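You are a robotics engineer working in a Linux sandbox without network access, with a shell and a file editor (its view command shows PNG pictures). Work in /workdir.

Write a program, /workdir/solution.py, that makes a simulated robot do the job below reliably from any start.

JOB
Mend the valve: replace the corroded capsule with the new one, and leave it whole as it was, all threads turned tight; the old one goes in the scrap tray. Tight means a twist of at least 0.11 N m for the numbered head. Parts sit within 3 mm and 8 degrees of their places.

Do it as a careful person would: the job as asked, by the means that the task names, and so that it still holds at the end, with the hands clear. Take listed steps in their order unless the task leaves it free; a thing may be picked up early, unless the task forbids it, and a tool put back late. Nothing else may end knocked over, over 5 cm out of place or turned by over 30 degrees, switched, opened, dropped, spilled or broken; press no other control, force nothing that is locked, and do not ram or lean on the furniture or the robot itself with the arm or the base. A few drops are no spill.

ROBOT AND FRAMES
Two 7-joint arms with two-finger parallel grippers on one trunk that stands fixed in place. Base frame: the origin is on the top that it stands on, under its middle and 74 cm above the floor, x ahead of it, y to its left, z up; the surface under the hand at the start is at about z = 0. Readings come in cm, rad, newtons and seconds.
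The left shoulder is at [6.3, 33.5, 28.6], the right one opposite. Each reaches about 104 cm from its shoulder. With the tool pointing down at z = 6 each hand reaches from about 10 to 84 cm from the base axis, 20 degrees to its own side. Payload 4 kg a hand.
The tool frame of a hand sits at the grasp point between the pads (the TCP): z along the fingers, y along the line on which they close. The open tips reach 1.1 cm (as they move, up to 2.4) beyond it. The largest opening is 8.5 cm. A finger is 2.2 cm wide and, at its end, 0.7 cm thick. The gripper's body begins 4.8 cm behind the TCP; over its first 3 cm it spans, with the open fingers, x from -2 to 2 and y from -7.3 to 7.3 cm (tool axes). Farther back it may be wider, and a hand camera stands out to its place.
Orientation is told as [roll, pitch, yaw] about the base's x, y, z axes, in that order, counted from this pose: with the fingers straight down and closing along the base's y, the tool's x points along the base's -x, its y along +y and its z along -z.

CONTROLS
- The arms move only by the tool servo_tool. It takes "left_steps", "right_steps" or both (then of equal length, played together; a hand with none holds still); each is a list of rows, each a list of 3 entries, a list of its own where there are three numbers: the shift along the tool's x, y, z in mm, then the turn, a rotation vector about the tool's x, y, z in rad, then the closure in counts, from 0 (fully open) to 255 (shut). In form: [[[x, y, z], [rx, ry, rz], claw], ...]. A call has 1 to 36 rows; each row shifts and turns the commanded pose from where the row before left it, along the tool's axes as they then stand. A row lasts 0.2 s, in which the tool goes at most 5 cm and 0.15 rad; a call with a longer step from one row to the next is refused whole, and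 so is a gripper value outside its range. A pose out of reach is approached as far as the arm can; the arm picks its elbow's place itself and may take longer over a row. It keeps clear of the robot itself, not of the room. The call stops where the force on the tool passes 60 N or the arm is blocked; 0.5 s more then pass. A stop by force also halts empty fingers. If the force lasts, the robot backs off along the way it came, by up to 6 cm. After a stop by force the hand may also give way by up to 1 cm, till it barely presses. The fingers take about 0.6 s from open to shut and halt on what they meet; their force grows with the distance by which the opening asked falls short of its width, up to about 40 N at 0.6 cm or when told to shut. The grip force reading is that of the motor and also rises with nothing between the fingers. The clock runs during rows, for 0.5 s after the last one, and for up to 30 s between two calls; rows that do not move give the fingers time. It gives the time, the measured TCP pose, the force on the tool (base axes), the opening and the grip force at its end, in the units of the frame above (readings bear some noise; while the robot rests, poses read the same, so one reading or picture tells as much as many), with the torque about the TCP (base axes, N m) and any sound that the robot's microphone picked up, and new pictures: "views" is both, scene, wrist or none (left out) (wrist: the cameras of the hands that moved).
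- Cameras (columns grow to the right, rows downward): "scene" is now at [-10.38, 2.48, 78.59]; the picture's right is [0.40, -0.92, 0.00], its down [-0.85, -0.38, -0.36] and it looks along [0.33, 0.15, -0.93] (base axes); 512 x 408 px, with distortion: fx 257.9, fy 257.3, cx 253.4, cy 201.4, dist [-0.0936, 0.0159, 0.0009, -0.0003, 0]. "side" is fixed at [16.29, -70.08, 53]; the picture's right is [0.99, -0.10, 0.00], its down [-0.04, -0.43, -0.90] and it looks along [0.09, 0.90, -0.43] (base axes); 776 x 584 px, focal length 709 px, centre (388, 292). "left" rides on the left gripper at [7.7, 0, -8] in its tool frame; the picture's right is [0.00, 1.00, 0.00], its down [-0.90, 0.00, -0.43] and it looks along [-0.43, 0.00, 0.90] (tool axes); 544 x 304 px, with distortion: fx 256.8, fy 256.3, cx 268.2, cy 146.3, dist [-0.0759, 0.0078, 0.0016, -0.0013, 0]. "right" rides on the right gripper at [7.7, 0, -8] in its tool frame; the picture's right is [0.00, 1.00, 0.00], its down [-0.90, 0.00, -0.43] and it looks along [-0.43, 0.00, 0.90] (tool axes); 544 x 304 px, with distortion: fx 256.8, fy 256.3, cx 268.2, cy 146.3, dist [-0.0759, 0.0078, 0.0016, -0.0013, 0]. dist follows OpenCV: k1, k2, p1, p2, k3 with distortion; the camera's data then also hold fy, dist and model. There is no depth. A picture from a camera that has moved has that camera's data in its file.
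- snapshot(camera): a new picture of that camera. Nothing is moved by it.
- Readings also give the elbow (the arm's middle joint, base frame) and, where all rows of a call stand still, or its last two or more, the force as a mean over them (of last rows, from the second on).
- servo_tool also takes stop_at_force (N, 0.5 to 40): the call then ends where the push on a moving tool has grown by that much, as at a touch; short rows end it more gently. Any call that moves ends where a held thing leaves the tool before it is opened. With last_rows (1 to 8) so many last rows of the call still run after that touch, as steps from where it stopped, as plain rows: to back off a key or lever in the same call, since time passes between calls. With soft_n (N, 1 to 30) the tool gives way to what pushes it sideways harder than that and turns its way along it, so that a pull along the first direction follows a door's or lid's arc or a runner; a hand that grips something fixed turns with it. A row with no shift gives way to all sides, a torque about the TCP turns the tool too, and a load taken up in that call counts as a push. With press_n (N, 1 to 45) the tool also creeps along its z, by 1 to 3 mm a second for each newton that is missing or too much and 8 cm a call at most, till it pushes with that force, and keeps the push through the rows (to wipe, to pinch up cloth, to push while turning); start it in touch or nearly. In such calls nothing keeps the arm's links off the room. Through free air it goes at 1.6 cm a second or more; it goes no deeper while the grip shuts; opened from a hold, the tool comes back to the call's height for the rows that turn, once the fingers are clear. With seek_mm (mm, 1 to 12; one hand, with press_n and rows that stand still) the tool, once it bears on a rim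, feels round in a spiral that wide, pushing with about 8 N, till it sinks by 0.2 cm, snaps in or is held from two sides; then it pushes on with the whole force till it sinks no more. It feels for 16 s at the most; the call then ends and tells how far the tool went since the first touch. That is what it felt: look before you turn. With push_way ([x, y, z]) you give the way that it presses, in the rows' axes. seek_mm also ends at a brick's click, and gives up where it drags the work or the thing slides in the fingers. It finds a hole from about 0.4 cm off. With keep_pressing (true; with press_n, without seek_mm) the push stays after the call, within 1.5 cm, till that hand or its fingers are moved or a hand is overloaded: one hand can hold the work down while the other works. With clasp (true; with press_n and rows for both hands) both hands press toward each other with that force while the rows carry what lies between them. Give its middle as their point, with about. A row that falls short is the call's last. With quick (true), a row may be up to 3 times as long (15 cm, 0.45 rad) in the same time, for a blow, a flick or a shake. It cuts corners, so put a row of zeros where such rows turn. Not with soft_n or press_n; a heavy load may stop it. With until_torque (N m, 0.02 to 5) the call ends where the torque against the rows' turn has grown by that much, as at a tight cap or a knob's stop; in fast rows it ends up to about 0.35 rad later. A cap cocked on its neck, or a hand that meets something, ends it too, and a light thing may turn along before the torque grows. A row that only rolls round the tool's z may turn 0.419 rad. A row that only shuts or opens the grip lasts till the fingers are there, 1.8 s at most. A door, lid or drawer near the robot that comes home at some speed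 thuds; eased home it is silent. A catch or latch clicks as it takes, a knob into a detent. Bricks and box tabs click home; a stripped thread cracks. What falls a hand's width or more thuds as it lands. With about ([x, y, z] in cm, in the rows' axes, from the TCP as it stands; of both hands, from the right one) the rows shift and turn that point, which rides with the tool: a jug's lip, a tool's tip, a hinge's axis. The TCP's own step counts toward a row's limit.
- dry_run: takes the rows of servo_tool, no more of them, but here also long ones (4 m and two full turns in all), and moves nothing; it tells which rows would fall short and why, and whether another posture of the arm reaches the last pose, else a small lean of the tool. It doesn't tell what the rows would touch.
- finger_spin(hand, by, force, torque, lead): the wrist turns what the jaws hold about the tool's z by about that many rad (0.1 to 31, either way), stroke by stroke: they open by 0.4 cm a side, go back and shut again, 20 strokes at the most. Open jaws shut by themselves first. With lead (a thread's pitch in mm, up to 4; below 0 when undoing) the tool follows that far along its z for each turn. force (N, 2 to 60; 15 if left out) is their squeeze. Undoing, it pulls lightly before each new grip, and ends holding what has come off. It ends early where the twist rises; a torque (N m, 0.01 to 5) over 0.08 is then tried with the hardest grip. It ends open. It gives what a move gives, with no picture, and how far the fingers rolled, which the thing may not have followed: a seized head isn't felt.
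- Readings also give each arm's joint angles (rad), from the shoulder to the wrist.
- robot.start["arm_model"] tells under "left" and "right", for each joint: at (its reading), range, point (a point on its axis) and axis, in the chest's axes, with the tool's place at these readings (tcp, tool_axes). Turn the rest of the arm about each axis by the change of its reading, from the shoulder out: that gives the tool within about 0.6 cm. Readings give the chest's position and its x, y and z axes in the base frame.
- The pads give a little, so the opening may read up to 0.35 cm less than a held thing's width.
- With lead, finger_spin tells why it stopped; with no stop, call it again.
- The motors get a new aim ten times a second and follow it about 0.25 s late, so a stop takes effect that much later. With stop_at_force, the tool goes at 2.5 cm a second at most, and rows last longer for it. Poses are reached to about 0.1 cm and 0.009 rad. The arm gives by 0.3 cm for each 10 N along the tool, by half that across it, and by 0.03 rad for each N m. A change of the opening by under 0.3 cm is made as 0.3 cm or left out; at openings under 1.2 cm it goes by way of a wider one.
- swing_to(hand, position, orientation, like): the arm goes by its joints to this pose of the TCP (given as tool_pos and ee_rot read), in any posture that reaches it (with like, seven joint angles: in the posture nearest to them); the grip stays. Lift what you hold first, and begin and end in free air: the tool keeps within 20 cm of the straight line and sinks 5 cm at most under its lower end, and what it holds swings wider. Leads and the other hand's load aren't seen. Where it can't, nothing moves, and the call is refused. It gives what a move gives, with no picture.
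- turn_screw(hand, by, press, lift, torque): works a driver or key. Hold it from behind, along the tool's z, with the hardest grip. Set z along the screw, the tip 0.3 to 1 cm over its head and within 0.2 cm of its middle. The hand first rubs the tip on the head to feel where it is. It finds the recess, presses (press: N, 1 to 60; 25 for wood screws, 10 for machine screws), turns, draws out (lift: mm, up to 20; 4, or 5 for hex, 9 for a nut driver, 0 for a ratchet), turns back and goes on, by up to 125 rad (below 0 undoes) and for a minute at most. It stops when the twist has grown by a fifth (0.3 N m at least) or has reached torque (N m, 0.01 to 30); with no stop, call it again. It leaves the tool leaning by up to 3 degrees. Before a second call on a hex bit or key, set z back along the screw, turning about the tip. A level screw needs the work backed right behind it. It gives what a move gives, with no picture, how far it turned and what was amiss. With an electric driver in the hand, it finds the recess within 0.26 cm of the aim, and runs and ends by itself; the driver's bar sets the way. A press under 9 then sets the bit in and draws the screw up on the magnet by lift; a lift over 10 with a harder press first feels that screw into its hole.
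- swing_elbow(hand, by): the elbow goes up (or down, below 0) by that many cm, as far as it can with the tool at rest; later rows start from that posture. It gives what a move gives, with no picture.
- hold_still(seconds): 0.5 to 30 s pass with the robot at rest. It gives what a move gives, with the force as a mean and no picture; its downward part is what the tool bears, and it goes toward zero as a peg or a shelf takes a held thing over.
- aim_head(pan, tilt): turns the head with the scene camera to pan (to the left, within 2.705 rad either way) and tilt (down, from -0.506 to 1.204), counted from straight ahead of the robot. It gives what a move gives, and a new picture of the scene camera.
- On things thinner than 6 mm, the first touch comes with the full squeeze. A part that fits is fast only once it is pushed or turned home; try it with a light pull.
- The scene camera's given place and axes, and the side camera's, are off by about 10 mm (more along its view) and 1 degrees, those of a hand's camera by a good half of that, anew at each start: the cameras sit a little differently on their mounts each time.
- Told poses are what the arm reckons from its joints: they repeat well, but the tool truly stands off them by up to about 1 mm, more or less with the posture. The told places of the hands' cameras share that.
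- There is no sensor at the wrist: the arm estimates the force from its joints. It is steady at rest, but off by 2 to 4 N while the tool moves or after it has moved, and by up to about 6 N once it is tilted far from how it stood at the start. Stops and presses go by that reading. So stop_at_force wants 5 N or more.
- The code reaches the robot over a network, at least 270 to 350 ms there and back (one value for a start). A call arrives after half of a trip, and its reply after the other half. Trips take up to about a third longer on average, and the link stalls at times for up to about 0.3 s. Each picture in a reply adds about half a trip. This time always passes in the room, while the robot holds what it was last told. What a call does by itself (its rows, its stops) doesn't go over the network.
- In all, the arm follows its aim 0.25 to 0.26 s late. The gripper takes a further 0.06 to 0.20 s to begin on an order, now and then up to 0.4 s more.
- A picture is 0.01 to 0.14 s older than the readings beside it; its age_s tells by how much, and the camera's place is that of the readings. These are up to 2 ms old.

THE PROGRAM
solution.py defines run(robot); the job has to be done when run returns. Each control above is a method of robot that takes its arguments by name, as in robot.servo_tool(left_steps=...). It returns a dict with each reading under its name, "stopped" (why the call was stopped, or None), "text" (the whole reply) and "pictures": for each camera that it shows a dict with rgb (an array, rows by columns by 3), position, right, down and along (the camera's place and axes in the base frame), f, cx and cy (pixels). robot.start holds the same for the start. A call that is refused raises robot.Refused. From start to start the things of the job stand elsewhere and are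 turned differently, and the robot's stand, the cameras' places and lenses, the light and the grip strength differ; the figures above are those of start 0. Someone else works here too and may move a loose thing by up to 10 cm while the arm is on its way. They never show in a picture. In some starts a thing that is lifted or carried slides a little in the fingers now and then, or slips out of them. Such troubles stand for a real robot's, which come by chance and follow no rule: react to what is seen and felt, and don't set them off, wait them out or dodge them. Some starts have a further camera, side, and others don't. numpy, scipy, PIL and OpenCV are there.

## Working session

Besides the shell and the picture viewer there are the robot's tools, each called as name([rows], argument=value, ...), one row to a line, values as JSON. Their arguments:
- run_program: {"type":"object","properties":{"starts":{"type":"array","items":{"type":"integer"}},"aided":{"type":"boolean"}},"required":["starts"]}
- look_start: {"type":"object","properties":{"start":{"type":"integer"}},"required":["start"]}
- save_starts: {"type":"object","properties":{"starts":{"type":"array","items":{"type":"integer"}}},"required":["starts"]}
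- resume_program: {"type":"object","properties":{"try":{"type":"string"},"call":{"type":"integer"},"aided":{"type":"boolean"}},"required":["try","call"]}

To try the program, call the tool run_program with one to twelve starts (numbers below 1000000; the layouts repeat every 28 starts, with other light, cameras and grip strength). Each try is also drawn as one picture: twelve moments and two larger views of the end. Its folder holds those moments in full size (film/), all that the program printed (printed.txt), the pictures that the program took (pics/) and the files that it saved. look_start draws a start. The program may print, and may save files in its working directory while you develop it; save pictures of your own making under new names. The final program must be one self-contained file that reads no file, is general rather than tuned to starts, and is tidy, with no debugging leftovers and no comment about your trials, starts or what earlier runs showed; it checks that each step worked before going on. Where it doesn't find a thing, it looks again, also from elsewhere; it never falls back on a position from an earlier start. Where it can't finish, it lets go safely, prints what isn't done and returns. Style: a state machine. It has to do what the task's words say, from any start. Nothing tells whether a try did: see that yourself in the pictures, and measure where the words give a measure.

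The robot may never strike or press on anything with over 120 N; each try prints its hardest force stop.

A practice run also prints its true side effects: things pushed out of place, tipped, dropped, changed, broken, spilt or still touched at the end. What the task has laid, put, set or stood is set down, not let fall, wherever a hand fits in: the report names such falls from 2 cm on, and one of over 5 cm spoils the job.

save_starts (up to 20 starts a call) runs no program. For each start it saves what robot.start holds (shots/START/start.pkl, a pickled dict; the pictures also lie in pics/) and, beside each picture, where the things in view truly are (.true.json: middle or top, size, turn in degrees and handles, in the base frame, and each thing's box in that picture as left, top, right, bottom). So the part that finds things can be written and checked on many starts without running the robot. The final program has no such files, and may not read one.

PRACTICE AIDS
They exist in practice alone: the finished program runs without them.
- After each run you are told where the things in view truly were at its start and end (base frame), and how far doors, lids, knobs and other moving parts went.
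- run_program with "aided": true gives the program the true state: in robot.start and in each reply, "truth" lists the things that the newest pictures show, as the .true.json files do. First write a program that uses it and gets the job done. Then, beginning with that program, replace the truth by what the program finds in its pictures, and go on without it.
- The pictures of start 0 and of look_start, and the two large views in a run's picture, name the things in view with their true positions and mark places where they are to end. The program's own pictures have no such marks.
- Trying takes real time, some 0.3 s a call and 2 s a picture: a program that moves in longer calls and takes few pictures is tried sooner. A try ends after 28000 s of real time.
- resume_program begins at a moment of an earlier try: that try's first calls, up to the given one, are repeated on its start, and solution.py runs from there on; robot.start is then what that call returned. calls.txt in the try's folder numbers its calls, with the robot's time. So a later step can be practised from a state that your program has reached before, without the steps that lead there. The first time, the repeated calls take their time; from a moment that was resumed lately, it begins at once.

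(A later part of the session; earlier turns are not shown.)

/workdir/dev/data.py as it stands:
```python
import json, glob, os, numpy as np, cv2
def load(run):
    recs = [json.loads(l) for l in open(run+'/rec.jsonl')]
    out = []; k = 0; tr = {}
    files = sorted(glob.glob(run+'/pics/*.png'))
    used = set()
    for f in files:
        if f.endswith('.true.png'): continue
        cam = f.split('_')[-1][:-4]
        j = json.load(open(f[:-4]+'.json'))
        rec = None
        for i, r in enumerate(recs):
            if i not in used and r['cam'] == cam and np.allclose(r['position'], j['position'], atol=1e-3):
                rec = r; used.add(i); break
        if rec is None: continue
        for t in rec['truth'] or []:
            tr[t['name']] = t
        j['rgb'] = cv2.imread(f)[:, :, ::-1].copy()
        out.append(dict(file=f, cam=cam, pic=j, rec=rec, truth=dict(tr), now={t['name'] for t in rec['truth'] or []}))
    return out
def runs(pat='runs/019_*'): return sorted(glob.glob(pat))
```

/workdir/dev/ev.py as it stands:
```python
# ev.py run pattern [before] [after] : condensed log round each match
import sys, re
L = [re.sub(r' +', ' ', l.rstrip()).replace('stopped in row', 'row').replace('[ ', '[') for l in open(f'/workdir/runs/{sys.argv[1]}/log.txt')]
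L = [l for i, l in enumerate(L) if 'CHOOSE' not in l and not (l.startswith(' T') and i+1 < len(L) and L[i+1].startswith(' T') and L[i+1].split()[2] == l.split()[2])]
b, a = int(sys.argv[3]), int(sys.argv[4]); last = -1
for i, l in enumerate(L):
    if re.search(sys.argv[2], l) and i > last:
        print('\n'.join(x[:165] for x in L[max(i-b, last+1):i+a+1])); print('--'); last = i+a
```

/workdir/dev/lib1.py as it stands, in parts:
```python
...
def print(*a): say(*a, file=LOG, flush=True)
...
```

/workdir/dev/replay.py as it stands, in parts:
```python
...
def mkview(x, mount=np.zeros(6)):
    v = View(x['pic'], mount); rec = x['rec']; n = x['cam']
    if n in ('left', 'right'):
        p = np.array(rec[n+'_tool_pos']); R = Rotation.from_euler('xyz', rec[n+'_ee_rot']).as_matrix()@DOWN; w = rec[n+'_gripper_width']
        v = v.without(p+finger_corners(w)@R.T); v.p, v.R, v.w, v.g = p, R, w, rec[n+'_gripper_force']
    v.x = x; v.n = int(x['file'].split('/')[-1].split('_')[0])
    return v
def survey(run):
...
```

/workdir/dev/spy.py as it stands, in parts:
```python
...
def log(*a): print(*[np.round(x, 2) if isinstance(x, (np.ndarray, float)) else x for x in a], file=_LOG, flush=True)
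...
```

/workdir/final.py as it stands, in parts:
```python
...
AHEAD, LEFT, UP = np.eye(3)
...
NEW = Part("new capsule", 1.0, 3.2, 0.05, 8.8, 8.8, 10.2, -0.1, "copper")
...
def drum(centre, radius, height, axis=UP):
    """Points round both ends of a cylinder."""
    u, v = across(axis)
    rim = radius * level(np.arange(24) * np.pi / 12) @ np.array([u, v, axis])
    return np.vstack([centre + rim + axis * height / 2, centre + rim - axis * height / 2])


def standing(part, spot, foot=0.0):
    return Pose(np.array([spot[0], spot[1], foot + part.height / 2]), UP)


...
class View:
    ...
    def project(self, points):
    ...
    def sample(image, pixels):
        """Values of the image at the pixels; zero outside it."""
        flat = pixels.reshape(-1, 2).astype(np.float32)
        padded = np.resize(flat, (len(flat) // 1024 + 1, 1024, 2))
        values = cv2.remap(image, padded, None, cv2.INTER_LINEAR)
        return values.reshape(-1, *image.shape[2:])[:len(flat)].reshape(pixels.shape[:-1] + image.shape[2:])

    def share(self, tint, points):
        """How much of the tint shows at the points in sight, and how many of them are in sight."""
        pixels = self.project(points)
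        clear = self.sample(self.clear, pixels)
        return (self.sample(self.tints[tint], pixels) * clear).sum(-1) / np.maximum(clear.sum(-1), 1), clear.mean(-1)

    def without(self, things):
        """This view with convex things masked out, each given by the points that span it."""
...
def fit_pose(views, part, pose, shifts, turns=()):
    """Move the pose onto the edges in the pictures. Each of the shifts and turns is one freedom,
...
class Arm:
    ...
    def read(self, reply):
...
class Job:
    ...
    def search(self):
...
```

```bash
cd /workdir && python dev/ev.py 031_start15 "FIT new" 2 16 | head -60;  grep -n "cal " runs/031_start15/log.txt | cut -c1-200 | head
```

```text
 held [0.02 0. 2.53] [-0. -0. -1.] err [-0.06 0.05 -0. ]
 T 206 capsule [15.2, 1.3, 19.6] 0.0 1
== 206 FIT new capsule left 543.3
 T 207 capsule [23.0, 9.0, 14.1] 19.0 0
 held [0.02 -0. 2.53] [-0. -0. -1.] err [-0.07 0.05 0.04]
 T 210 capsule [23.0, 9.0, 10.4] 19.0 0
 # 210 l 550.5 [23.01, 9.06, 12.91] [0.003, -0.004, 1.375] F [-0.4, 0.0, 0.2] Mz 0.09 w 1.96 row 10 (left hand): TOUCH
 T 211 capsule [23.0, 8.9, 10.4] 20.0 0
 release [23. 9.05 8.78] twist -0.02 wrist -0.8
 on_valve new capsule False
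 on_valve new capsule False
== 216 RECOVER new capsule left 559.7
 on_valve new capsule False
 on_valve new capsule False
== 224 FIND new capsule left 574.9
== 224 SEARCH new capsule left 574.9
 SW 226 swing_elbow l 581.9 [23.03, 9.03, 21.99] [2.39, 25.5, 69.89] [-1.3, -0.182, -2.046, 2.059, -0.192, 1.009, -1.78]
 sight new 3 15 0.0 None err None tilt 0
 sight new 3 30 0.0 None err None tilt 0
--
 held [-0.03 -0. 2.51] [0. 0. -1.] err [-0.07 -0.01 -0. ]
 T 311 capsule [10.1, -14.9, 19.6] -35.0 0
== 311 FIT new capsule left 792.6
 T 312 capsule [23.1, 8.9, 14.1] -5.0 1
 held [-0.03 -0. 2.56] [0. 0. -1.] err [-0.11 0.01 0.04]
 T 315 capsule [23.0, 8.9, 10.4] -5.0 0
 # 315 l 800.6 [23.04, 9.03, 12.9] [0.0, -0.004, 1.368] F [-1.1, 0.6, 0.6] Mz 0.15 w 1.96 row 10 (left hand): TOUCH
 T 316 capsule [23.0, 9.0, 10.4] -5.0 0
 release [23.05 9.07 8.74] twist 0.0 wrist -0.8
 on_valve new capsule False
 on_valve new capsule False
== 321 RECOVER new capsule left 809.8
 on_valve new capsule False
 on_valve new capsule False
== 329 FIND new capsule left 825.0
== 329 SEARCH new capsule left 825.0
 sight new 3 15 0.0 None err None tilt 0
 sight new 3 30 0.0 None err None tilt 0
== 341 TAKE new capsule left 855.0
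--
 held [0.08 -0. 2.5 ] [-0. -0. -1.] err [-0.1 -0. 0. ]
 T 376 capsule [16.0, -10.1, 19.6] -27.0 0
== 376 FIT new capsule left 946.3
 T 378 capsule [23.0, 9.0, 14.1] -5.0 0
 held [0.08 -0. 2.52] [-0. -0. -1.] err [-0.09 -0.01 0.09]
 T 380 capsule [23.0, 8.9, 10.4] -5.0 0
 # 380 l 953.9 [23.01, 9.09, 12.89] [0.002, 0.004, 1.372] F [1.2, 1.2, 1.9] Mz -0.04 w 2.0 row 10 (left hand): TOUCH
 release [22.99 9. 8.77] twist 0.0 wrist -0.8
 on_valve new capsule False
 on_valve new capsule False
== 386 RECOVER new capsule left 963.1
 on_valve new capsule False
 on_valve new capsule False
== 394 FIND new capsule left 978.3
== 394 SEARCH new capsule left 978.3
 sight new 3 15 0.0 None err None tilt 0
 sight new 3 30 0.0 None err None tilt 0
== 406 TAKE new capsule left 1008.4
 T 413 capsule [23.0, 8.9, 19.5] -5.0 0
--
7:   cal left [ 0.18  0.78 -0.04  0.01  0.   -0.  ] [23.03  9.02  0.  ] [0.03 0.02]
8:   cal right [ 0.21 -0.44  0.16  0.01 -0.01 -0.  ] [23.04  9.03  0.  ] [0.04 0.03]
```

```bash
cd /workdir && grep -n "# 11[5-9] \|# 120 " runs/031_start14/log.txt | cut -c1-330; sed -n 112,122p runs/031_start14/calls.txt; ls runs/031_start15/pics | sed -n 70,100p | tr '\n' ' '; cat dev/mont.py; cat dev/crop.py
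```

```text
54:   # 115 l 318.0 [20.09, -27.03, 34.41] [-0.005, 0.0, 1.599] F [-1.2, -2.0, 1.1] Mz 0.27 w 6.16  ['left hand out of reach, approached as far as the arm can: row 4 (row 4: the arm would meet the other arm; short by 3.6 cm and 0.0 rad)']
55:   # 118 r 326.1 [40.03, -19.09, 42.11] [0.0, 0.004, -2.65] F [-0.7, 0.7, 0.9] Mz 0.06 w 4.28  ['right hand out of reach, approached as far as the arm can: row 17 (row 17: the arm would meet the other arm; short by 2.5 cm and 0.14 rad)']
56:   # 119 r 327.0 [40.03, -19.1, 42.11] [0.0, 0.004, -2.651] F [-0.7, 0.8, 1.1] Mz 0.06 w 4.28  ['right hand out of reach, approached as far as the arm can: row 1 (row 1: the arm would meet the other arm; short by 3.0 cm and 0.0 rad)']
57:   # 120 r 328.2 [40.04, -19.1, 42.11] [0.0, 0.004, -2.651] F [-0.7, 0.8, 1.1] Mz 0.06 w 4.28  ['right hand out of reach, approached as far as the arm can: row 2 (row 2: the arm would meet the other arm; short by 2.5 cm and 0.14 rad)']
112 313.7 s servo_tool
113 315.9 s servo_tool
114 316.2 s snapshot
115 318.0 s servo_tool
116 320.4 s servo_tool
117 321.7 s servo_tool
118 326.1 s servo_tool
119 327.0 s servo_tool
120 328.2 s servo_tool
121 329.2 s servo_tool
122 331.0 s hold_still
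171_right.png 179_right.json 179_right.png 182_right.json 182_right.png 184_right.json 184_right.png 186_right.json 186_right.png 188_right.json 188_right.png 190_right.json 190_right.png 193_right.json 193_right.png 195_right.json 195_right.png 200_left.json 200_left.png 202_left.json 202_left.png 205_left.json 205_left.png 212_left.json 212_left.png 217_left.json 217_left.png 223_left.json 223_left.png 230_left.json 230_left.png import sys
from PIL import Image
# mont.py out cols scale files...
out, cols, sc = sys.argv[1], int(sys.argv[2]), float(sys.argv[3])
ims = [Image.open(f).convert('RGB') for f in sys.argv[4:]]
ims = [i.resize((int(i.width*sc), int(i.height*sc)), Image.LANCZOS) for i in ims]
w = max(i.width for i in ims); h = max(i.height for i in ims)
W = Image.new('RGB', (w*cols, h*((len(ims)+cols-1)//cols)))
for k, i in enumerate(ims): W.paste(i, (w*(k % cols), h*(k//cols)))
W.save(out)
# crop.py run partname out : crops round the true position of a part in each wrist picture
from replay import *
run, name = sys.argv[1], sys.argv[2]
lo, hi = int(sys.argv[3]), int(sys.argv[4])
ims = []
for x in load(run):
    n = int(x['file'].split('/')[-1].split('_')[0])
    if x['cam'] not in ('left', 'right') or not lo <= n <= hi or name not in x['now']: continue
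    t = x['truth'][name]; v = View(x['pic'])
    c = np.array(t['centre']); px = v.project(c); r = int(3.5*256/np.linalg.norm(c-v.origin)*(1.5 if 'cup' not in name else 1))
    im = cv2.getRectSubPix(x['pic']['rgb'][:, :, ::-1].copy(), (2*r, 2*r), tuple(map(float, px)))
    im = cv2.resize(im, (200, 200), interpolation=cv2.INTER_CUBIC)
    if len(sys.argv) > 5: im = (255*(im/255.)**.5).astype(np.uint8)
    cv2.putText(im, f"{n} t{t.get('tilt')} z{c[2]}", (2, 14), 0, .5, (0, 255, 0), 1); ims.append(im)
ims = ims[:48]
ims += [np.zeros_like(ims[0])]*(-len(ims) % 8)
cv2.imwrite('/workdir/v/a.png', np.vstack([np.hstack(ims[i:i+8]) for i in range(0, len(ims), 8)]))
```

```bash
cd /workdir && cat > /tmp/t.py <<'E'
import sys; sys.path.insert(0,'/workdir/dev')
from replay import *
import re
run='031_start15'
d=load(run)
cal={m.group(1):np.array(m.group(2).split(),float) for m in re.finditer(r'cal (\w+) \[(.*?)\]',open(f'/workdir/runs/{run}/log.txt').read())}
d,scene,views,mounts,valve=survey(run)
ims=[]
for x in d:
    t=x['truth'].get('capsule')
    if x['cam']!='left' or 'capsule' not in x['now'] or abs(t['centre'][2]-10.4)>.1: continue
    v=mkview(x,mounts['left'])
    if abs(v.p[2]-22)>1 or np.linalg.norm(v.p[:2]-valve[:2])>2: continue
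    part=NEW; pose=standing(part,valve,part.seat)
    tint,_=v.share(part.tint,drum(pose.centre+UP*part.height/2,part.radius/2,0)); e=fit_pose([v],part,pose,.15*np.eye(3))[0]
    print(v.n,v.p,round(tint,2),round(e,2))
    px=v.project(pose.centre)
    im=cv2.resize(cv2.getRectSubPix(x['pic']['rgb'][:,:,::-1].copy(),(80,80),tuple(map(float,px))),(240,240),interpolation=cv2.INTER_CUBIC)
    tm=cv2.resize(cv2.getRectSubPix((255*v.tints['copper']).astype(np.uint8),(80,80),tuple(map(float,px))),(240,240))
    ims.append(np.vstack([im,np.dstack([tm]*3)]))
    if len(ims)==5: break
cv2.imwrite('/workdir/v/a.png',np.hstack(ims))
E
python /tmp/t.py
```

```text
Traceback (most recent call last):
  File "/tmp/t.py", line 5, in <module>
    d=load(run)
  File "/workdir/dev/data.py", line 3, in load
    recs = [json.loads(l) for l in open(run+'/rec.jsonl')]
                                   ~~~~^^^^^^^^^^^^^^^^^^
FileNotFoundError: [Errno 2] No such file or directory: '031_start15/rec.jsonl'
```

View /workdir/v/a.png

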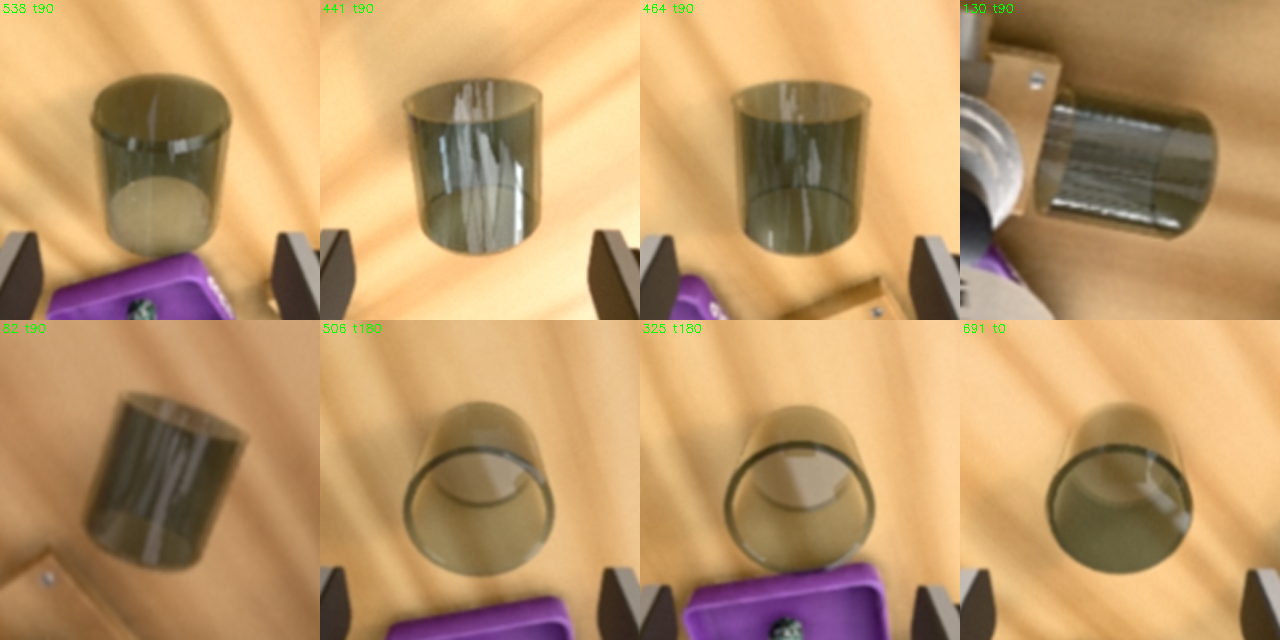

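```bash
cd /workdir && sed -i "s#^run='031_start15'#run='runs/031_start15'#; s#/workdir/runs/{run}#/workdir/{run}#" /tmp/t.py && python /tmp/t.py
```

```text
254 [23.05  9.09 21.95] 0.46 0.55
256 [23.06  9.07 21.99] 0.19 0.68
262 [23.04  9.03 21.96] 0.06 0.59
265 [23.06  9.01 21.94] 0.25 0.64
268 [23.03  9.03 21.99] 0.01 0.59
```

View /workdir/v/a.png

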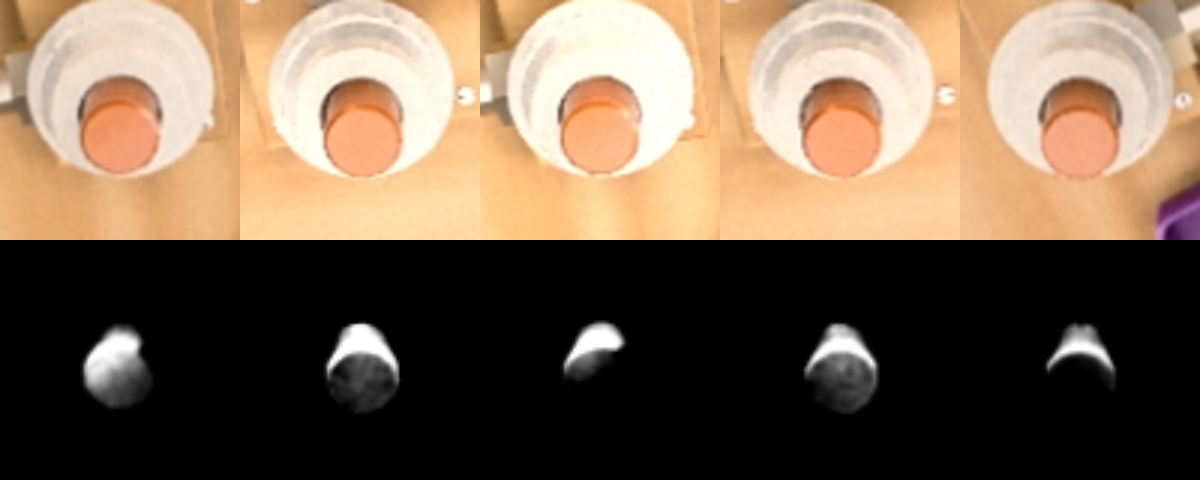

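```bash
cd /workdir && cat dev/data.py; cat dev/plot.py | head -30; cat dev/t_on.py; cat dev/mkset.py | head -50; ls runs | wc -l; du -sh runs shots; ls shots | tr '\n' ' '
```

```text
import json, glob, os, numpy as np, cv2
def load(run):
    recs = [json.loads(l) for l in open(run+'/rec.jsonl')]
    out = []; k = 0; tr = {}
    files = sorted(glob.glob(run+'/pics/*.png'))
    used = set()
    for f in files:
        if f.endswith('.true.png'): continue
        cam = f.split('_')[-1][:-4]
        j = json.load(open(f[:-4]+'.json'))
        rec = None
        for i, r in enumerate(recs):
            if i not in used and r['cam'] == cam and np.allclose(r['position'], j['position'], atol=1e-3):
                rec = r; used.add(i); break
        if rec is None: continue
        for t in rec['truth'] or []:
            tr[t['name']] = t
        j['rgb'] = cv2.imread(f)[:, :, ::-1].copy()
        out.append(dict(file=f, cam=cam, pic=j, rec=rec, truth=dict(tr), now={t['name'] for t in rec['truth'] or []}))
    return out
def runs(pat='runs/019_*'): return sorted(glob.glob(pat))
import pickle, numpy as np, cv2, sys
out = pickle.load(open('pix.pkl', 'rb'))
rows = []
for name in sys.argv[1:]:
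    A = np.vstack([o[5] for o in out if o[2].startswith(name)]); B = np.vstack([o[6] for o in out if o[2].startswith(name)])
    ims = []
    for (i, ri), (j, rj) in (((1, (-1.5, 1)), (2, (-3.5, .8))), ((0, (-.8, 1)), (2, (-3.5, .8))), ((1, (-1.5, 1)), (0, (-.8, 1)))):
        H = [np.histogram2d(X[:, j], X[:, i], 250, [rj, ri])[0][::-1] for X in (A, B)]
        H = [np.clip(np.log1p(h)/np.log1p(h.max())*1.5, 0, 1) for h in H]
        im = cv2.resize((255*np.dstack([H[0], H[0], H[1]])).astype(np.uint8), (500, 500), interpolation=cv2.INTER_NEAREST)
        for x in np.arange(np.ceil(ri[0]*2)/2, ri[1], .5):
            u = int((x-ri[0])/(ri[1]-ri[0])*500); cv2.line(im, (u, 0), (u, 499), (70, 70, 70)); cv2.putText(im, f'{x}', (u, 495), 0, .4, (0, 255, 0))
        for y in np.arange(np.ceil(rj[0]*2)/2, rj[1], .5):
            u = int(500-(y-rj[0])/(rj[1]-rj[0])*500); cv2.line(im, (0, u), (499, u), (70, 70, 70)); cv2.putText(im, f'{y}', (0, u), 0, .4, (0, 255, 0))
        cv2.putText(im, name+' x='+'ryl'[i]+' y='+'ryl'[j], (150, 15), 0, .5, (0, 255, 255)); ims.append(im)
    rows.append(np.hstack(ims))
cv2.imwrite('/workdir/v/a.png', np.vstack(rows))
from t_det import *
np.set_printoptions(precision=2, suppress=True, linewidth=200)
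def on_valve(view, part, valve):
    fits = []
    for foot in np.arange(part.seat, part.entry + .4, .5):
        pose = standing(part, valve, foot)
        top = drum(pose.centre + UP * part.height * .45, part.radius * .7, 0)
        fits.append((view.share(part.tint, top)[0], fit_pose(view, part, pose, [.1*AHEAD, .1*LEFT, .2*UP])))
    tint, (edge, pose) = max(fits, key=lambda f: f[0] + f[1][0])
    return tint, edge, pose.centre[2]-part.height/2
E = {}
for r in runs():
    for v in views(r):
        if np.linalg.norm((v.p-v.valve)[:2]) > 1 or abs(v.p[2]-22) > 1 or v.g > 8: continue
        T = v.x['truth']
        on = [p for p in (GUARD, HEAD, CUP, OLD, NEW) if TN[p] in T and np.linalg.norm((np.array(T[TN[p]]['centre'])-v.valve)[:2]) < 1]
        if len(on) == 0: top = None
        else: top = on[0]
        order = [None, OLD, CUP, HEAD, GUARD]
        if top: E.setdefault((top.name, 'there'), []).append(on_valve(v, top, v.valve))
        for nx in {None: [OLD, NEW], OLD: [CUP], NEW: [CUP], CUP: [HEAD], HEAD: [GUARD], GUARD: []}[top]:
            E.setdefault((nx.name, 'absent'), []).append(on_valve(v, nx, v.valve))
for k, a in sorted(E.items()):
    a = np.array(a); print(k, len(a), 'tint', np.percentile(a[:, 0], [0, 10, 50, 90, 100]), 'edge', np.percentile(a[:, 1], [0, 10, 50, 90, 100]), 'foot', np.percentile(a[:, 2], [0, 50, 100]))
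# groups of views of one part at one place, kept for offline tests
from crop2 import *
groups = {}
for run in sorted(sum((glob.glob('/workdir/runs/'+p) for p in sys.argv[1:]), [])):
    for v, part, p in samples(run):
        if np.linalg.norm(p.centre-v.origin) > 45 or v.sample(v.clear, v.project(p.centre[None]))[0] < .5: continue
        key = run.split('/')[-1], part.name, tuple(np.round(p.centre, 0)), round(p.axis[2], 1)
        groups.setdefault(key, []).append((v.n, p.centre, p.axis, v.p, yaw_and_pitch(v.R)))
pickle.dump(groups, open('groups.pkl', 'wb'))
print(len(groups))
87
2.1G	runs
121M	shots
0 1 10 11 12 13 14 15 16 17 18 19 2 20 21 22 23 24 25 26 27 3 4 5 6 7 8 9 
```

```bash
cd /workdir && cat > dev/mkcu.py <<'E'
# per picture: colours of each part's top and side, relative to the wood, plus background pixels
from replay import *
import pickle
def rel(v):
    log = np.log(v.rgb + 4)
    c = np.stack([log[..., 0] - log[..., 1], log[..., 1] - log[..., 2], log[..., 1]])
    w = (abs(c[0] - 0.28) < 0.2) & (abs(c[1] - 0.6) < 0.38) & (v.rgb[..., 0] > 100)
    wood = np.median(c[:, w], 1)
    return np.dstack([*(c - wood[:, None, None]), v.rgb[..., 0]]).astype(np.float32), wood
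out = []; rng = np.random.default_rng(0)
for run in sorted(sum((glob.glob('/workdir/runs/'+p) for p in sys.argv[1:]), [])):
    try: d, scene, views, mounts, valve = survey(run)
    except Exception as e: print(run, 'skip'); continue
    n = 0
    for x in d:
        if x['cam'] not in mounts or 'capsule' not in x['now']: continue
        t = x['truth']['capsule']
        if t.get('tilt', 0) > 3 or t['centre'][2] < 0: continue
        c = np.array(t['centre'], float)
        if n > 25 and rng.random() < .8: continue
        v = mkview(x, mounts[x['cam']])
        if np.linalg.norm(c - v.origin) > 40: continue
        covered = any(np.linalg.norm(np.array(x['truth'][k]['centre'])[:2] - c[:2]) < 1.5 for k in ('pressure cup',) if k in x['truth'])
        if covered: continue
        px = v.project(drum(c + 1.6*UP, .5, 0))[:24]
        if v.sample(v.clear, px).mean() < .99: continue
        A, wood = rel(v)
        top = v.sample(A, px)
        m = v.without([drum(c, 2.5, 6)]).clear > 0
        bg = A[m][rng.integers(0, m.sum(), 3000)]
        out.append((run.split('/')[-1], v.n, c, wood, top, bg)); n += 1
    print(run, n, flush=True)
pickle.dump(out, open('/workdir/dev/cu%s.pkl' % sys.argv[1][:3], 'wb'))
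E
cd dev; (python mkcu.py '02[0-6]*' > /tmp/o1 2>&1 &); python mkcu.py '027*' '028*' '029*' '031*' > /tmp/o2 2>&1; sleep 20; tail -n 50 /tmp/o1 /tmp/o2 | sed 's#/workdir/runs/##' | tr '\n' ';'; ls cu*
```

```text
==> /tmp/o1 <==;020_start22 skip;021_start11 skip;021_start3 skip;022_start3 skip;023_start0 26;024_start0 11;024_start20 10;024_start21 6;025_start0 29;025_start20 23;025_start21 26;026_start0 26;026_start18 27;026_start21 13;026_start4 12;026_start5 12;026_start7 18;;==> /tmp/o2 <==;027_start1 30;027_start10 29;027_start11 28;027_start2 29;027_start3 23;027_start6 24;027_start8 25;027_start9 12;028_start1 25;028_start2 28;028_start3 10;028_start6 27;029_start10 26;029_start11 11;029_start12 29;029_start13 27;029_start8 27;029_start9 22;031_start12 26;031_start14 9;031_start15 59;031_start16 54;031_start17 43;031_start9 17;cu027.pkl
cu02[.pkl
```

```bash
cd /workdir/dev && cat > /tmp/t.py <<'E'
import pickle,glob,numpy as np,cv2
np.set_printoptions(precision=2,suppress=True,linewidth=200)
out=sum((pickle.load(open(f,'rb')) for f in glob.glob('/workdir/dev/cu0*.pkl')),[])
def ramp(x,a,b): return np.clip((x-a)/(b-a),0,1)
def old(A):
    red,yellow,light,R=A.T; rust=red+.15*np.clip(light,-.7,1); return ramp(rust,.11,.2)*ramp(yellow,-.2,0)
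by={}
for o in out: by.setdefault(o[0],[]).append((old(o[4]).mean(),*np.median(o[4],0),*o[3]))
for k,a in sorted(by.items()):
    a=np.array(a); print(k.ljust(12),np.percentile(a[:,0],[0,50]),'worst',a[a[:,0].argmin()][1:])
A=np.vstack([o[4] for o in out]); B=np.vstack([o[5] for o in out])
ims=[]
for (i,ri),(j,rj) in (((1,(-.8,.8)),(0,(-.4,.6))),((2,(-1,1)),(0,(-.4,.6))),((1,(-.8,.8)),(2,(-1,1)))):
    H=[np.histogram2d(X[:,j],X[:,i],250,[rj,ri])[0][::-1] for X in (A,B)]
    H=[np.clip(np.log1p(h)/np.log1p(h.max())*1.5,0,1) for h in H]
    im=cv2.resize((255*np.dstack([H[0],H[0],H[1]])).astype(np.uint8),(500,500),interpolation=cv2.INTER_NEAREST)
    for x in np.arange(-1,1,.2):
        u=int((x-ri[0])/(ri[1]-ri[0])*500); cv2.line(im,(u,0),(u,499),(70,70,70)); cv2.putText(im,f'{x:.1f}',(u,495),0,.4,(0,255,0))
        u=int(500-(x-rj[0])/(rj[1]-rj[0])*500); cv2.line(im,(0,u),(499,u),(70,70,70)); cv2.putText(im,f'{x:.1f}',(0,u),0,.4,(0,255,0))
    cv2.putText(im,'x='+'ryl'[i]+' y='+'ryl'[j],(150,15),0,.5,(0,255,255)); ims.append(im)
cv2.imwrite('/workdir/v/a.png',np.hstack(ims))
E
python /tmp/t.py
```

```text
023_start0   [0. 1.] worst [-0.15 -0.2  -0.92 74.38  0.24  0.47  5.13]
024_start0   [0. 1.] worst [-0.14 -0.19 -0.86 74.35  0.24  0.46  5.13]
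024_start20  [0. 1.] worst [ -0.31  -0.46  -0.14 129.99   0.3    0.53   5.04]
024_start21  [1. 1.] worst [  0.37   1.18  -1.09 107.65   0.24   0.4    5.15]
025_start0   [0. 1.] worst [-0.15 -0.21 -0.88 75.97  0.24  0.47  5.13]
025_start20  [0. 1.] worst [ -0.31  -0.46  -0.12 132.68   0.3    0.53   5.04]
025_start21  [0. 1.] worst [ 0.13  0.83 -1.37 62.41  0.23  0.39  5.23]
026_start0   [0. 1.] worst [-0.14 -0.18 -0.87 73.61  0.24  0.47  5.13]
026_start18  [0.31 1.  ] worst [  0.13  -0.06   0.04 254.71   0.23   0.42   5.16]
026_start21  [0. 1.] worst [ 0.13  0.78 -1.37 62.72  0.23  0.39  5.21]
026_start4   [0.02 1.  ] worst [  0.1   -0.16  -0.05 254.37   0.28   0.4    5.21]
026_start5   [1. 1.] worst [  0.31   0.35  -0.2  237.66   0.33   0.51   5.05]
026_start7   [0. 1.] worst [  0.    -0.27   0.21 252.     0.25   0.4    5.08]
027_start1   [1. 1.] worst [  0.32   0.34  -0.76 110.53   0.28   0.41   4.89]
027_start10  [0. 1.] worst [-0.02 -0.05 -1.38 33.8   0.22  0.38  4.77]
027_start11  [0.07 1.  ] worst [ -0.02  -0.2    0.14 254.65   0.22   0.36   5.21]
027_start2   [0.53 1.  ] worst [  0.26   0.62  -0.54 151.59   0.23   0.38   5.07]
027_start3   [0. 1.] worst [ -0.28  -0.4   -0.06 126.99   0.23   0.4    4.99]
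027_start6   [0. 1.] worst [ -0.01  -0.18  -0.58 117.76   0.22   0.4    5.17]
027_start8   [0. 1.] worst [ -0.16  -0.35  -0.23 131.11   0.24   0.38   5.05]
027_start9   [0.   0.23] worst [  0.03  -0.19   0.05 254.21   0.21   0.29   5.27]
028_start1   [1. 1.] worst [  0.38   1.11  -0.55 169.47   0.25   0.38   5.07]
028_start2   [1. 1.] worst [  0.37   1.05  -0.35 162.09   0.22   0.46   4.87]
028_start3   [0. 1.] worst [-0.03 -0.26 -0.45 95.41  0.23  0.41  4.87]
028_start6   [0. 1.] worst [ -0.02  -0.18  -0.57 117.62   0.22   0.4    5.17]
029_start10  [0. 1.] worst [-0.02 -0.   -1.44 32.29  0.22  0.38  4.77]
029_start11  [1. 1.] worst [  0.3    0.29  -0.15 253.07   0.22   0.36   5.17]
029_start12  [0.   0.99] worst [  0.11  -0.06  -0.11 254.59   0.21   0.37   5.34]
029_start13  [0. 1.] worst [ -0.13  -0.32  -0.32 144.72   0.25   0.45   5.19]
029_start8   [0. 1.] worst [ -0.16  -0.35  -0.23 130.85   0.24   0.38   5.05]
029_start9   [0.   0.88] worst [  0.02  -0.19   0.05 254.4    0.21   0.29   5.27]
031_start12  [0. 1.] worst [  0.12  -0.05  -0.11 254.67   0.21   0.37   5.34]
031_start14  [0.01 1.  ] worst [ 0.19  0.44 -1.33 58.1   0.21  0.35  5.04]
031_start15  [0.   0.27] worst [  0.11  -0.12  -0.07 248.32   0.26   0.34   5.23]
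031_start16  [0. 1.] worst [  0.1   -0.09   0.01 254.58   0.28   0.37   5.16]
031_start17  [0. 1.] worst [-0.09 -0.2  -0.92 71.52  0.3   0.46  5.03]
031_start9   [0.   0.69] worst [  0.03  -0.19   0.05 254.17   0.21   0.29   5.27]
```

View /workdir/v/a.png

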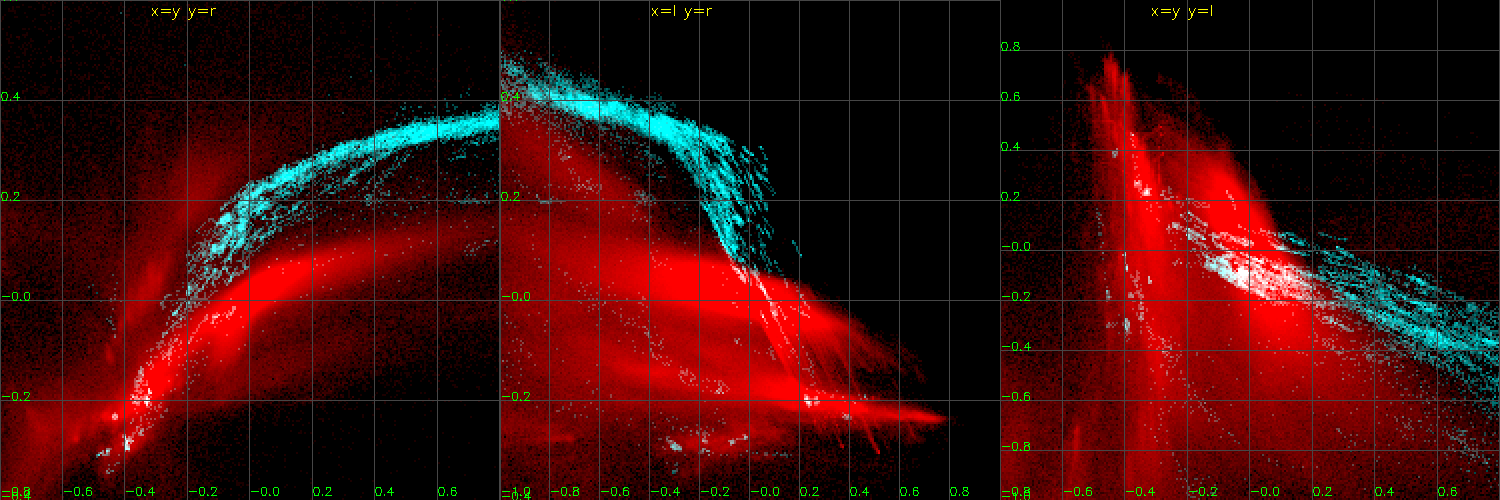

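```bash
cd /workdir && python - <<'E'
import re
L=[re.sub(' +',' ',l.rstrip()).replace('stopped in row','row').replace('[ ','[') for l in open('/workdir/runs/031_start16/log.txt')]
i=[k for k,l in enumerate(L) if 'PICK pressure' in l][0]
out=[l[:170] for l in L[i-4:] if 'CHOOSE' not in l and 'on_valve' not in l and 'out of reach' not in l and not re.search('T \d+ (tamper|numbered|corroded|capsule)',l) and 'SW' not in l and '= ' not in l[:3] or re.search('PICK|PARK|RECOVER|TAKE',l)]
print('\n'.join(out[:135]))
E
```

```text
 sight pressure 1 13 1.86 [10.07 15.96 0.85 0. 0. 1. ] err [-0.03 -0.04 -0.05] tilt 0
== 292 PICK pressure cup right 772.7
 plan -0.1 [10.07 15.96 2.61 0.8 0. 0.62 2.8 1.5 0.12 3.75] call 293
 sight pressure 1 4 1.74 [10.02 15.99 0.85 0. 0. 1. ] err [-0.08 -0.01 -0.05] tilt 0
 T 301 pressure cup [10.0, 16.0, 0.9] -78.0 0
 held [-0.03 0. 1.83] [-0. -0. -1.] err [-0.03 -0.04 0.05]
 T 303 pressure cup [10.1, 16.0, 3.8] -78.0 0
 T 304 pressure cup [15.0, 9.3, 1.6] 105.0 103
 # 304 r 803.6 [10.04, 15.99, 21.66] [-0.003, 0.002, -0.852] F [-0.9, 0.8, -1.7] Mz -0.01 w 2.0 row 33 (right hand): the held thing left the tool ['heard: thud']
== 304 RECOVER pressure cup right 803.6
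 T 305 pressure cup [13.4, 11.5, 1.4] -76.0 90
 release [10.05 15.98 18.98] twist 0.0 wrist 0.8
 sight pressure 3 15 1.5 [13.31 11.54 1.4 0.97 0.22 0. ] err [-0.09 0.04 0. ] tilt 90
== 320 PICK pressure cup right 843.0
 plan -0.1 [13.31 11.54 2.91 1.95 0. 0.56 2.8 1.5 9.17 1.47] call 321
 sight pressure 1 4 1.99 [13.34 11.54 1.4 0.97 0.24 0. ] err [-0.06 0.04 -0. ] tilt 90
 held [-0.06 -0. 1.62] [-1. 0.01 0. ] err [0.04 0.05 -0. ]
 T 331 pressure cup [13.4, 11.5, 4.4] -76.0 90
 T 332 pressure cup [13.3, 11.5, 20.6] -76.0 90
== 332 PARK pressure cup right 879.7
 plan -0.5 [9.94 16. 3.02 1.6 0. 0.63 2.8 1.5 10.47 4.63] call 333
 T 334 pressure cup [-6.1, 17.1, 2.4] 101.0 99
 # 334 r 882.3 [10.83, 14.96, 22.17] [-0.007, 0.003, 0.016] F [0.2, -0.7, 0.4] Mz 0.09 w 3.88 ['heard: thud']
 DROP pressure cup [10.83 14.96 22.17]
== 334 RECOVER pressure cup right 882.3
 T 335 pressure cup [-100.7, 31.8, -72.4] -122.0 105
 T 336 pressure cup [-96.5, 38.5, -72.6] -133.0 87
 release [10.89 14.91 19.72] twist 0.01 wrist 1.68
 T 337 pressure cup [-96.6, 38.3, -72.6] -141.0 90
 sight pressure 3 15 0.0 None err None tilt 90
 sight pressure 3 30 0.93 [30.36 41.99 0.85 0. 0. 1. ] err [126.96 3.69 73.45] tilt 90
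== 354 TAKE pressure cup right 929.3
== 358 RECOVER pressure cup right 944.9
 sight pressure 3 15 0.0 None err None tilt 90
 sight pressure 3 30 0.56 [-7.39 -21.5 1.4 -0.63 0.77 0. ] err [89.21 -59.8 74. ] tilt 90
 sight pressure 3 40 0.97 [-7.47 17.4 1.4 0.32 0.95 0. ] err [89.13 -20.9 74. ] tilt 90
 sight pressure 3 40 1.21 [29.6 41.2 1.4 0.98 -0.19 0. ] err [126.2 2.9 74. ] tilt 90
 sight pressure 3 15 1.09 [29.39 41.5 1.4 1. 0.02 0. ] err [125.99 3.2 74. ] tilt 90
 sight pressure 3 30 1.11 [29.62 41.52 1.4 0.98 0.22 0. ] err [126.22 3.22 74. ] tilt 90
 sight pressure 3 40 0.82 [-7.83 -21.96 1.4 0.01 1. 0. ] err [88.77 -60.26 74. ] tilt 90
 sight pressure 3 40 1.18 [29.66 41.22 1.4 1. -0.05 0. ] err [126.26 2.92 74. ] tilt 90
 sight pressure 3 40 1.23 [29.63 41.03 1.4 0.99 0.11 0. ] err [126.23 2.73 74. ] tilt 90
== 443 PICK pressure cup left 1154.8
 plan -0.1 [29.55 41.8 3.53 -1.8 0.35 0.36 1.7 1.5 12.05 0.02] call 451
 sight pressure 1 4 1.12 [29.38 41.43 1.4 1. 0.01 0. ] err [125.98 3.13 74. ] tilt 90
 held [-0.04 0. 2.3 ] [0. -1. -0.] err [36.23 -125.55 -65.78]
== 463 PARK pressure cup left 1212.6
 plan -0.5 [37.01 13.96 3.7 -0.8 0. 0.4 1.7 1.5 10.49 3.86] call 464
 held [-0.04 0. 2.3 ] [0. -1. -0.] err [51.19 -125.56 -92.48]
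 # 468 l 1233.0 [36.97, 13.97, 3.93] [0.002, 0.0, 1.775] F [-1.6, -1.2, -0.4] Mz 0.07 w 1.36 row 5 (left hand): TOUCH
 release [36.96 14.01 0.78] twist 0.0 wrist -0.8
 sight pressure 1 4 1.31 [37. 14.83 1.4 0.99 0.13 0. ] err [133.6 -23.47 74. ] tilt 90
 sight pressure 3 15 1.0 [36.72 14.94 1.4 -1. -0.08 0. ] err [133.32 -23.36 74. ] tilt 90
 sight pressure 3 30 1.15 [37.18 15.01 1.4 1. 0.1 0. ] err [133.78 -23.29 74. ] tilt 90
== 487 TAKE pressure cup left 1276.7
== 493 RECOVER pressure cup left 1288.5
 sight pressure 3 15 1.09 [37.09 14.95 1.4 -1. -0.09 0. ] err [133.69 -23.35 74. ] tilt 90
 sight pressure 3 30 1.13 [37.09 14.89 1.4 1. 0.09 0. ] err [133.69 -23.41 74. ] tilt 90
 sight pressure 3 40 1.13 [36.91 14.93 1.4 -0.99 0.16 0. ] err [133.51 -23.37 74. ] tilt 90
 sight pressure 3 40 1.21 [36.91 15.15 1.4 1. 0.07 0. ] err [133.51 -23.15 74. ] tilt 90
 sight pressure 3 15 1.01 [37.18 15. 1.4 0.99 0.1 0. ] err [133.78 -23.3 74. ] tilt 90
 sight pressure 3 30 1.17 [36.97 14.96 1.4 1. 0.09 0. ] err [133.57 -23.34 74. ] tilt 90
 sight pressure 3 40 0.94 [-7.35 -16.67 1.4 -0.08 1. 0. ] err [89.25 -54.97 74. ] tilt 90
 sight pressure 3 40 1.22 [36.88 15.12 1.4 1. 0.07 0. ] err [133.48 -23.18 74. ] tilt 90
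== 605 PICK pressure cup left 1499.3
 plan -0.1 [36.88 15.12 2.91 0.61 0. 0.37 2.8 1.5 9.17 2.59] call 606
 sight pressure 1 4 0.71 [36.87 15. 1.4 -0.99 -0.1 0. ] err [133.47 -23.3 74. ] tilt 90
== 614 RECOVER pressure cup left 1519.2
 # 616 l 1522.5 [36.96, 15.07, 3.31] [0.0, 0.004, -3.075] F [-0.7, -2.3, -0.6] Mz 0.02 w 2.84 row 2 (left hand): TOUCH
 POSTURE 630 l [29.27, 5.23, 22.03] [-0.004, 0.002, 2.732] [45.8, 29.43, 41.81] [0.126, 1.265, -2.061, 1.874, 1.107, 1.918, -1.751]
 POSTURE 634 l [32.17, 8.14, 22.01] [0.002, 0.0, -2.925] [46.42, 33.2, 40.42] [0.031, 1.299, -2.101, 1.88, 1.119, 1.962, -2.293]
 sight pressure 3 15 1.07 [37.06 15.09 1.4 -1. -0.1 0. ] err [133.66 -23.21 74. ] tilt 90
 sight pressure 3 30 1.17 [37. 15.08 1.4 -0.99 -0.15 0. ] err [133.6 -23.22 74. ] tilt 90
 sight pressure 3 40 1.23 [37.06 14.88 1.4 0.98 0.2 0. ] err [133.66 -23.42 74. ] tilt 90
== 673 PICK pressure cup left 1624.6
 plan -0.1 [37.06 14.88 2.91 0.75 0. 0.37 2.8 1.5 9.17 2.55] call 674
 sight pressure 1 4 0.79 [36.81 15.16 1.4 -1. -0.09 0. ] err [133.41 -23.14 74. ] tilt 90
== 682 RECOVER pressure cup left 1643.4
 # 684 l 1646.7 [37.15, 14.82, 3.06] [-0.002, 0.002, -2.943] F [-0.7, -1.1, 1.0] Mz 0.14 w 3.79 row 2 (left hand): TOUCH
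 sight pressure 3 15 1.05 [36.85 14.93 1.4 -1. 0.06 0. ] err [133.45 -23.37 74. ] tilt 90
 sight pressure 3 30 1.13 [37.03 14.91 1.4 -1. 0.02 0. ] err [133.63 -23.39 74. ] tilt 90
 sight pressure 3 40 1.25 [37.11 14.69 1.4 -1. 0.03 0. ] err [133.71 -23.61 74. ] tilt 90
== 739 PICK pressure cup left 1743.1
 plan -0.1 [37.11 14.69 2.91 0.52 0. 0.38 2.8 1.5 4.37 2.29] call 740
 sight pressure 1 4 0.81 [36.78 14.95 1.4 1. -0.02 0. ] err [133.38 -23.35 74. ] tilt 90
== 748 RECOVER pressure cup left 1763.0
 # 750 l 1766.2 [37.18, 14.68, 3.12] [-0.002, 0.002, 3.11] F [-1.7, -1.6, 0.2] Mz 0.07 w 3.77 row 2 (left hand): TOUCH
 sight pressure 3 15 1.04 [37.04 14.84 1.4 -1. -0. 0. ] err [133.64 -23.46 74. ] tilt 90
 sight pressure 3 30 1.15 [36.96 14.8 1.4 -1. -0.01 0. ] err [133.56 -23.5 74. ] tilt 90
 sight pressure 3 40 1.16 [37.15 14.62 1.4 -1. 0.01 0. ] err [133.75 -23.68 74. ] tilt 90
 sight pressure 3 40 1.17 [37.12 15.01 1.4 -1. 0.05 0. ] err [133.72 -23.29 74. ] tilt 90
 sight pressure 3 40 1.15 [37.12 14.76 1.4 1. -0.01 0. ] err [133.72 -23.54 74. ] tilt 90
 sight pressure 3 40 1.06 [-7.37 26.4 1.4 0.28 0.96 0. ] err [89.23 -11.9 74. ] tilt 90
== 841 PICK pressure cup left 1937.7
 plan -0.1 [37.12 15.01 2.91 0.49 0. 0.37 2.8 1.5 4.37 2.29] call 842
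 sight pressure 1 4 0.71 [37.93 14.93 1.4 1. 0.02 0. ] err [134.53 -23.37 74. ] tilt 90
 held [0. 0. 1.95] [1. 0. -0.] err [134.45 16.96 -74.4 ]
== 853 PARK pressure cup left 1969.0
 plan -0.5 [37. 14. 3.35 -0.8 0. 0.39 2.8 1.5 10.49 3.47] call 878
 held [0. 0. 1.95] [1. 0. -0.] err [50.75 -126.07 -92.6 ]
 # 883 l 1996.2 [37.03, 13.99, 3.33] [0.0, -0.002, 1.773] F [-1.7, -1.2, 0.7] Mz 0.25 w 2.8 row 6 (left hand): TOUCH
 release [37.03 13.99 0.53] twist 0.01 wrist -0.8
 sight pressure 1 4 0.88 [37.93 13.72 1.4 -0.02 -1. 0. ] err [134.53 -24.58 74. ] tilt 90
 sight pressure 3 15 0.82 [37.75 13.97 1.4 0.06 1. 0. ] err [134.35 -24.33 74. ] tilt 90
 sight pressure 3 30 0.95 [37.04 14.42 1.4 -0.22 0.98 0. ] err [133.64 -23.88 74. ] tilt 90
== 902 TAKE pressure cup left 2039.6
== 908 RECOVER pressure cup left 2051.3
 sight pressure 3 15 0.9 [37.02 14.19 1.4 -0.47 0.88 0. ] err [133.62 -24.11 74. ] tilt 90
 sight pressure 3 30 0.97 [36.96 14.37 1.4 -0.24 0.97 0. ] err [133.56 -23.93 74. ] tilt 90
 sight pressure 3 40 1.06 [37.03 13.46 1.4 -0.07 1. 0. ] err [133.63 -24.84 74. ] tilt 90
 sight pressure 3 40 0.84 [37.15 14.55 1.4 -0.6 0.8 0. ] err [133.75 -23.75 74. ] tilt 90
 sight pressure 3 40 1.02 [37.02 14.43 1.4 -0.23 0.97 0. ] err [133.62 -23.87 74. ] tilt 90
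 sight pressure 3 40 1.05 [37. 13.52 1.4 -0.07 1. 0. ] err [133.6 -24.78 74. ] tilt 90
== 1010 PICK pressure cup left 2221.8
 plan -0.1 [37.03 13.46 2.91 -0.93 0. 0.39 2.8 1.5 4.37 3.25] call 1011
 sight pressure 1 4 0.57 [37.26 13.19 1.4 0.22 -0.97 0. ] err [133.86 -25.11 74. ] tilt 90
 held [-0.08 0. 1.9 ] [1. -0. -0.] err [32.67 -132.31 -73.34]
== 1023 PARK pressure cup left 2254.1
 plan -0.5 [37.02 13.92 3.3 -0.8 0. 0.39 2.8 1.5 10.49 3.43] call 1049
 held [-0.08 0. 1.9 ] [1. -0. -0.] err [51.02 -125.72 -93.03]
 # 1053 l 2278.4 [37.0, 13.79, 3.35] [0.004, 0.004, 1.78] F [-0.4, -1.2, 0.2] Mz 0.1 w 2.88 row 6 (left hand): TOUCH
 release [36.98 13.86 0.6 ] twist -0.02 wrist -0.8
 sight pressure 1 4 0.89 [36.82 14.9 1.4 0.31 -0.95 0. ] err [133.42 -23.4 74. ] tilt 90
 sight pressure 3 15 0.84 [36.84 14.96 1.4 -0.35 0.94 0. ] err [133.44 -23.34 74. ] tilt 90
 sight pressure 3 30 0.83 [38.46 27.82 1.4 0.01 1. 0. ] err [135.06 -10.48 74. ] tilt 90
== 1072 TAKE pressure cup left 2321.8
== 1077 RECOVER pressure cup left 2331.2
 sight pressure 3 15 0.91 [36.74 14.85 1.4 -0.32 0.95 0. ] err [133.34 -23.45 74. ] tilt 90
 sight pressure 3 30 1.02 [52.55 36.6 1.4 0.99 0.12 0. ] err [149.15 -1.7 74. ] tilt 90
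 sight pressure 3 40 0.85 [58.23 23.83 0.85 0. 0. 1. ] err [154.83 -14.47 73.45] tilt 90
 sight pressure 3 40 0.85 [37.05 14.94 1.4 0.16 0.99 0. ] err [133.65 -23.36 74. ] tilt 90
 sight pressure 3 40 0.96 [36.84 14.89 1.4 -0.33 0.94 0. ] err [133.44 -23.41 74. ] tilt 90
 sight pressure 3 40 0.91 [52.73 37.06 1.4 0.96 0.29 0. ] err [149.33 -1.24 74. ] tilt 90
== 1179 PICK pressure cup left 2508.0
 plan -0.1 [51.68 36.49 2.83 0.05 0.55 -0.47 2.8 1.5 3.69 0.09] call 1187<stdin>:4: SyntaxWarning: invalid escape sequence '\d'
```

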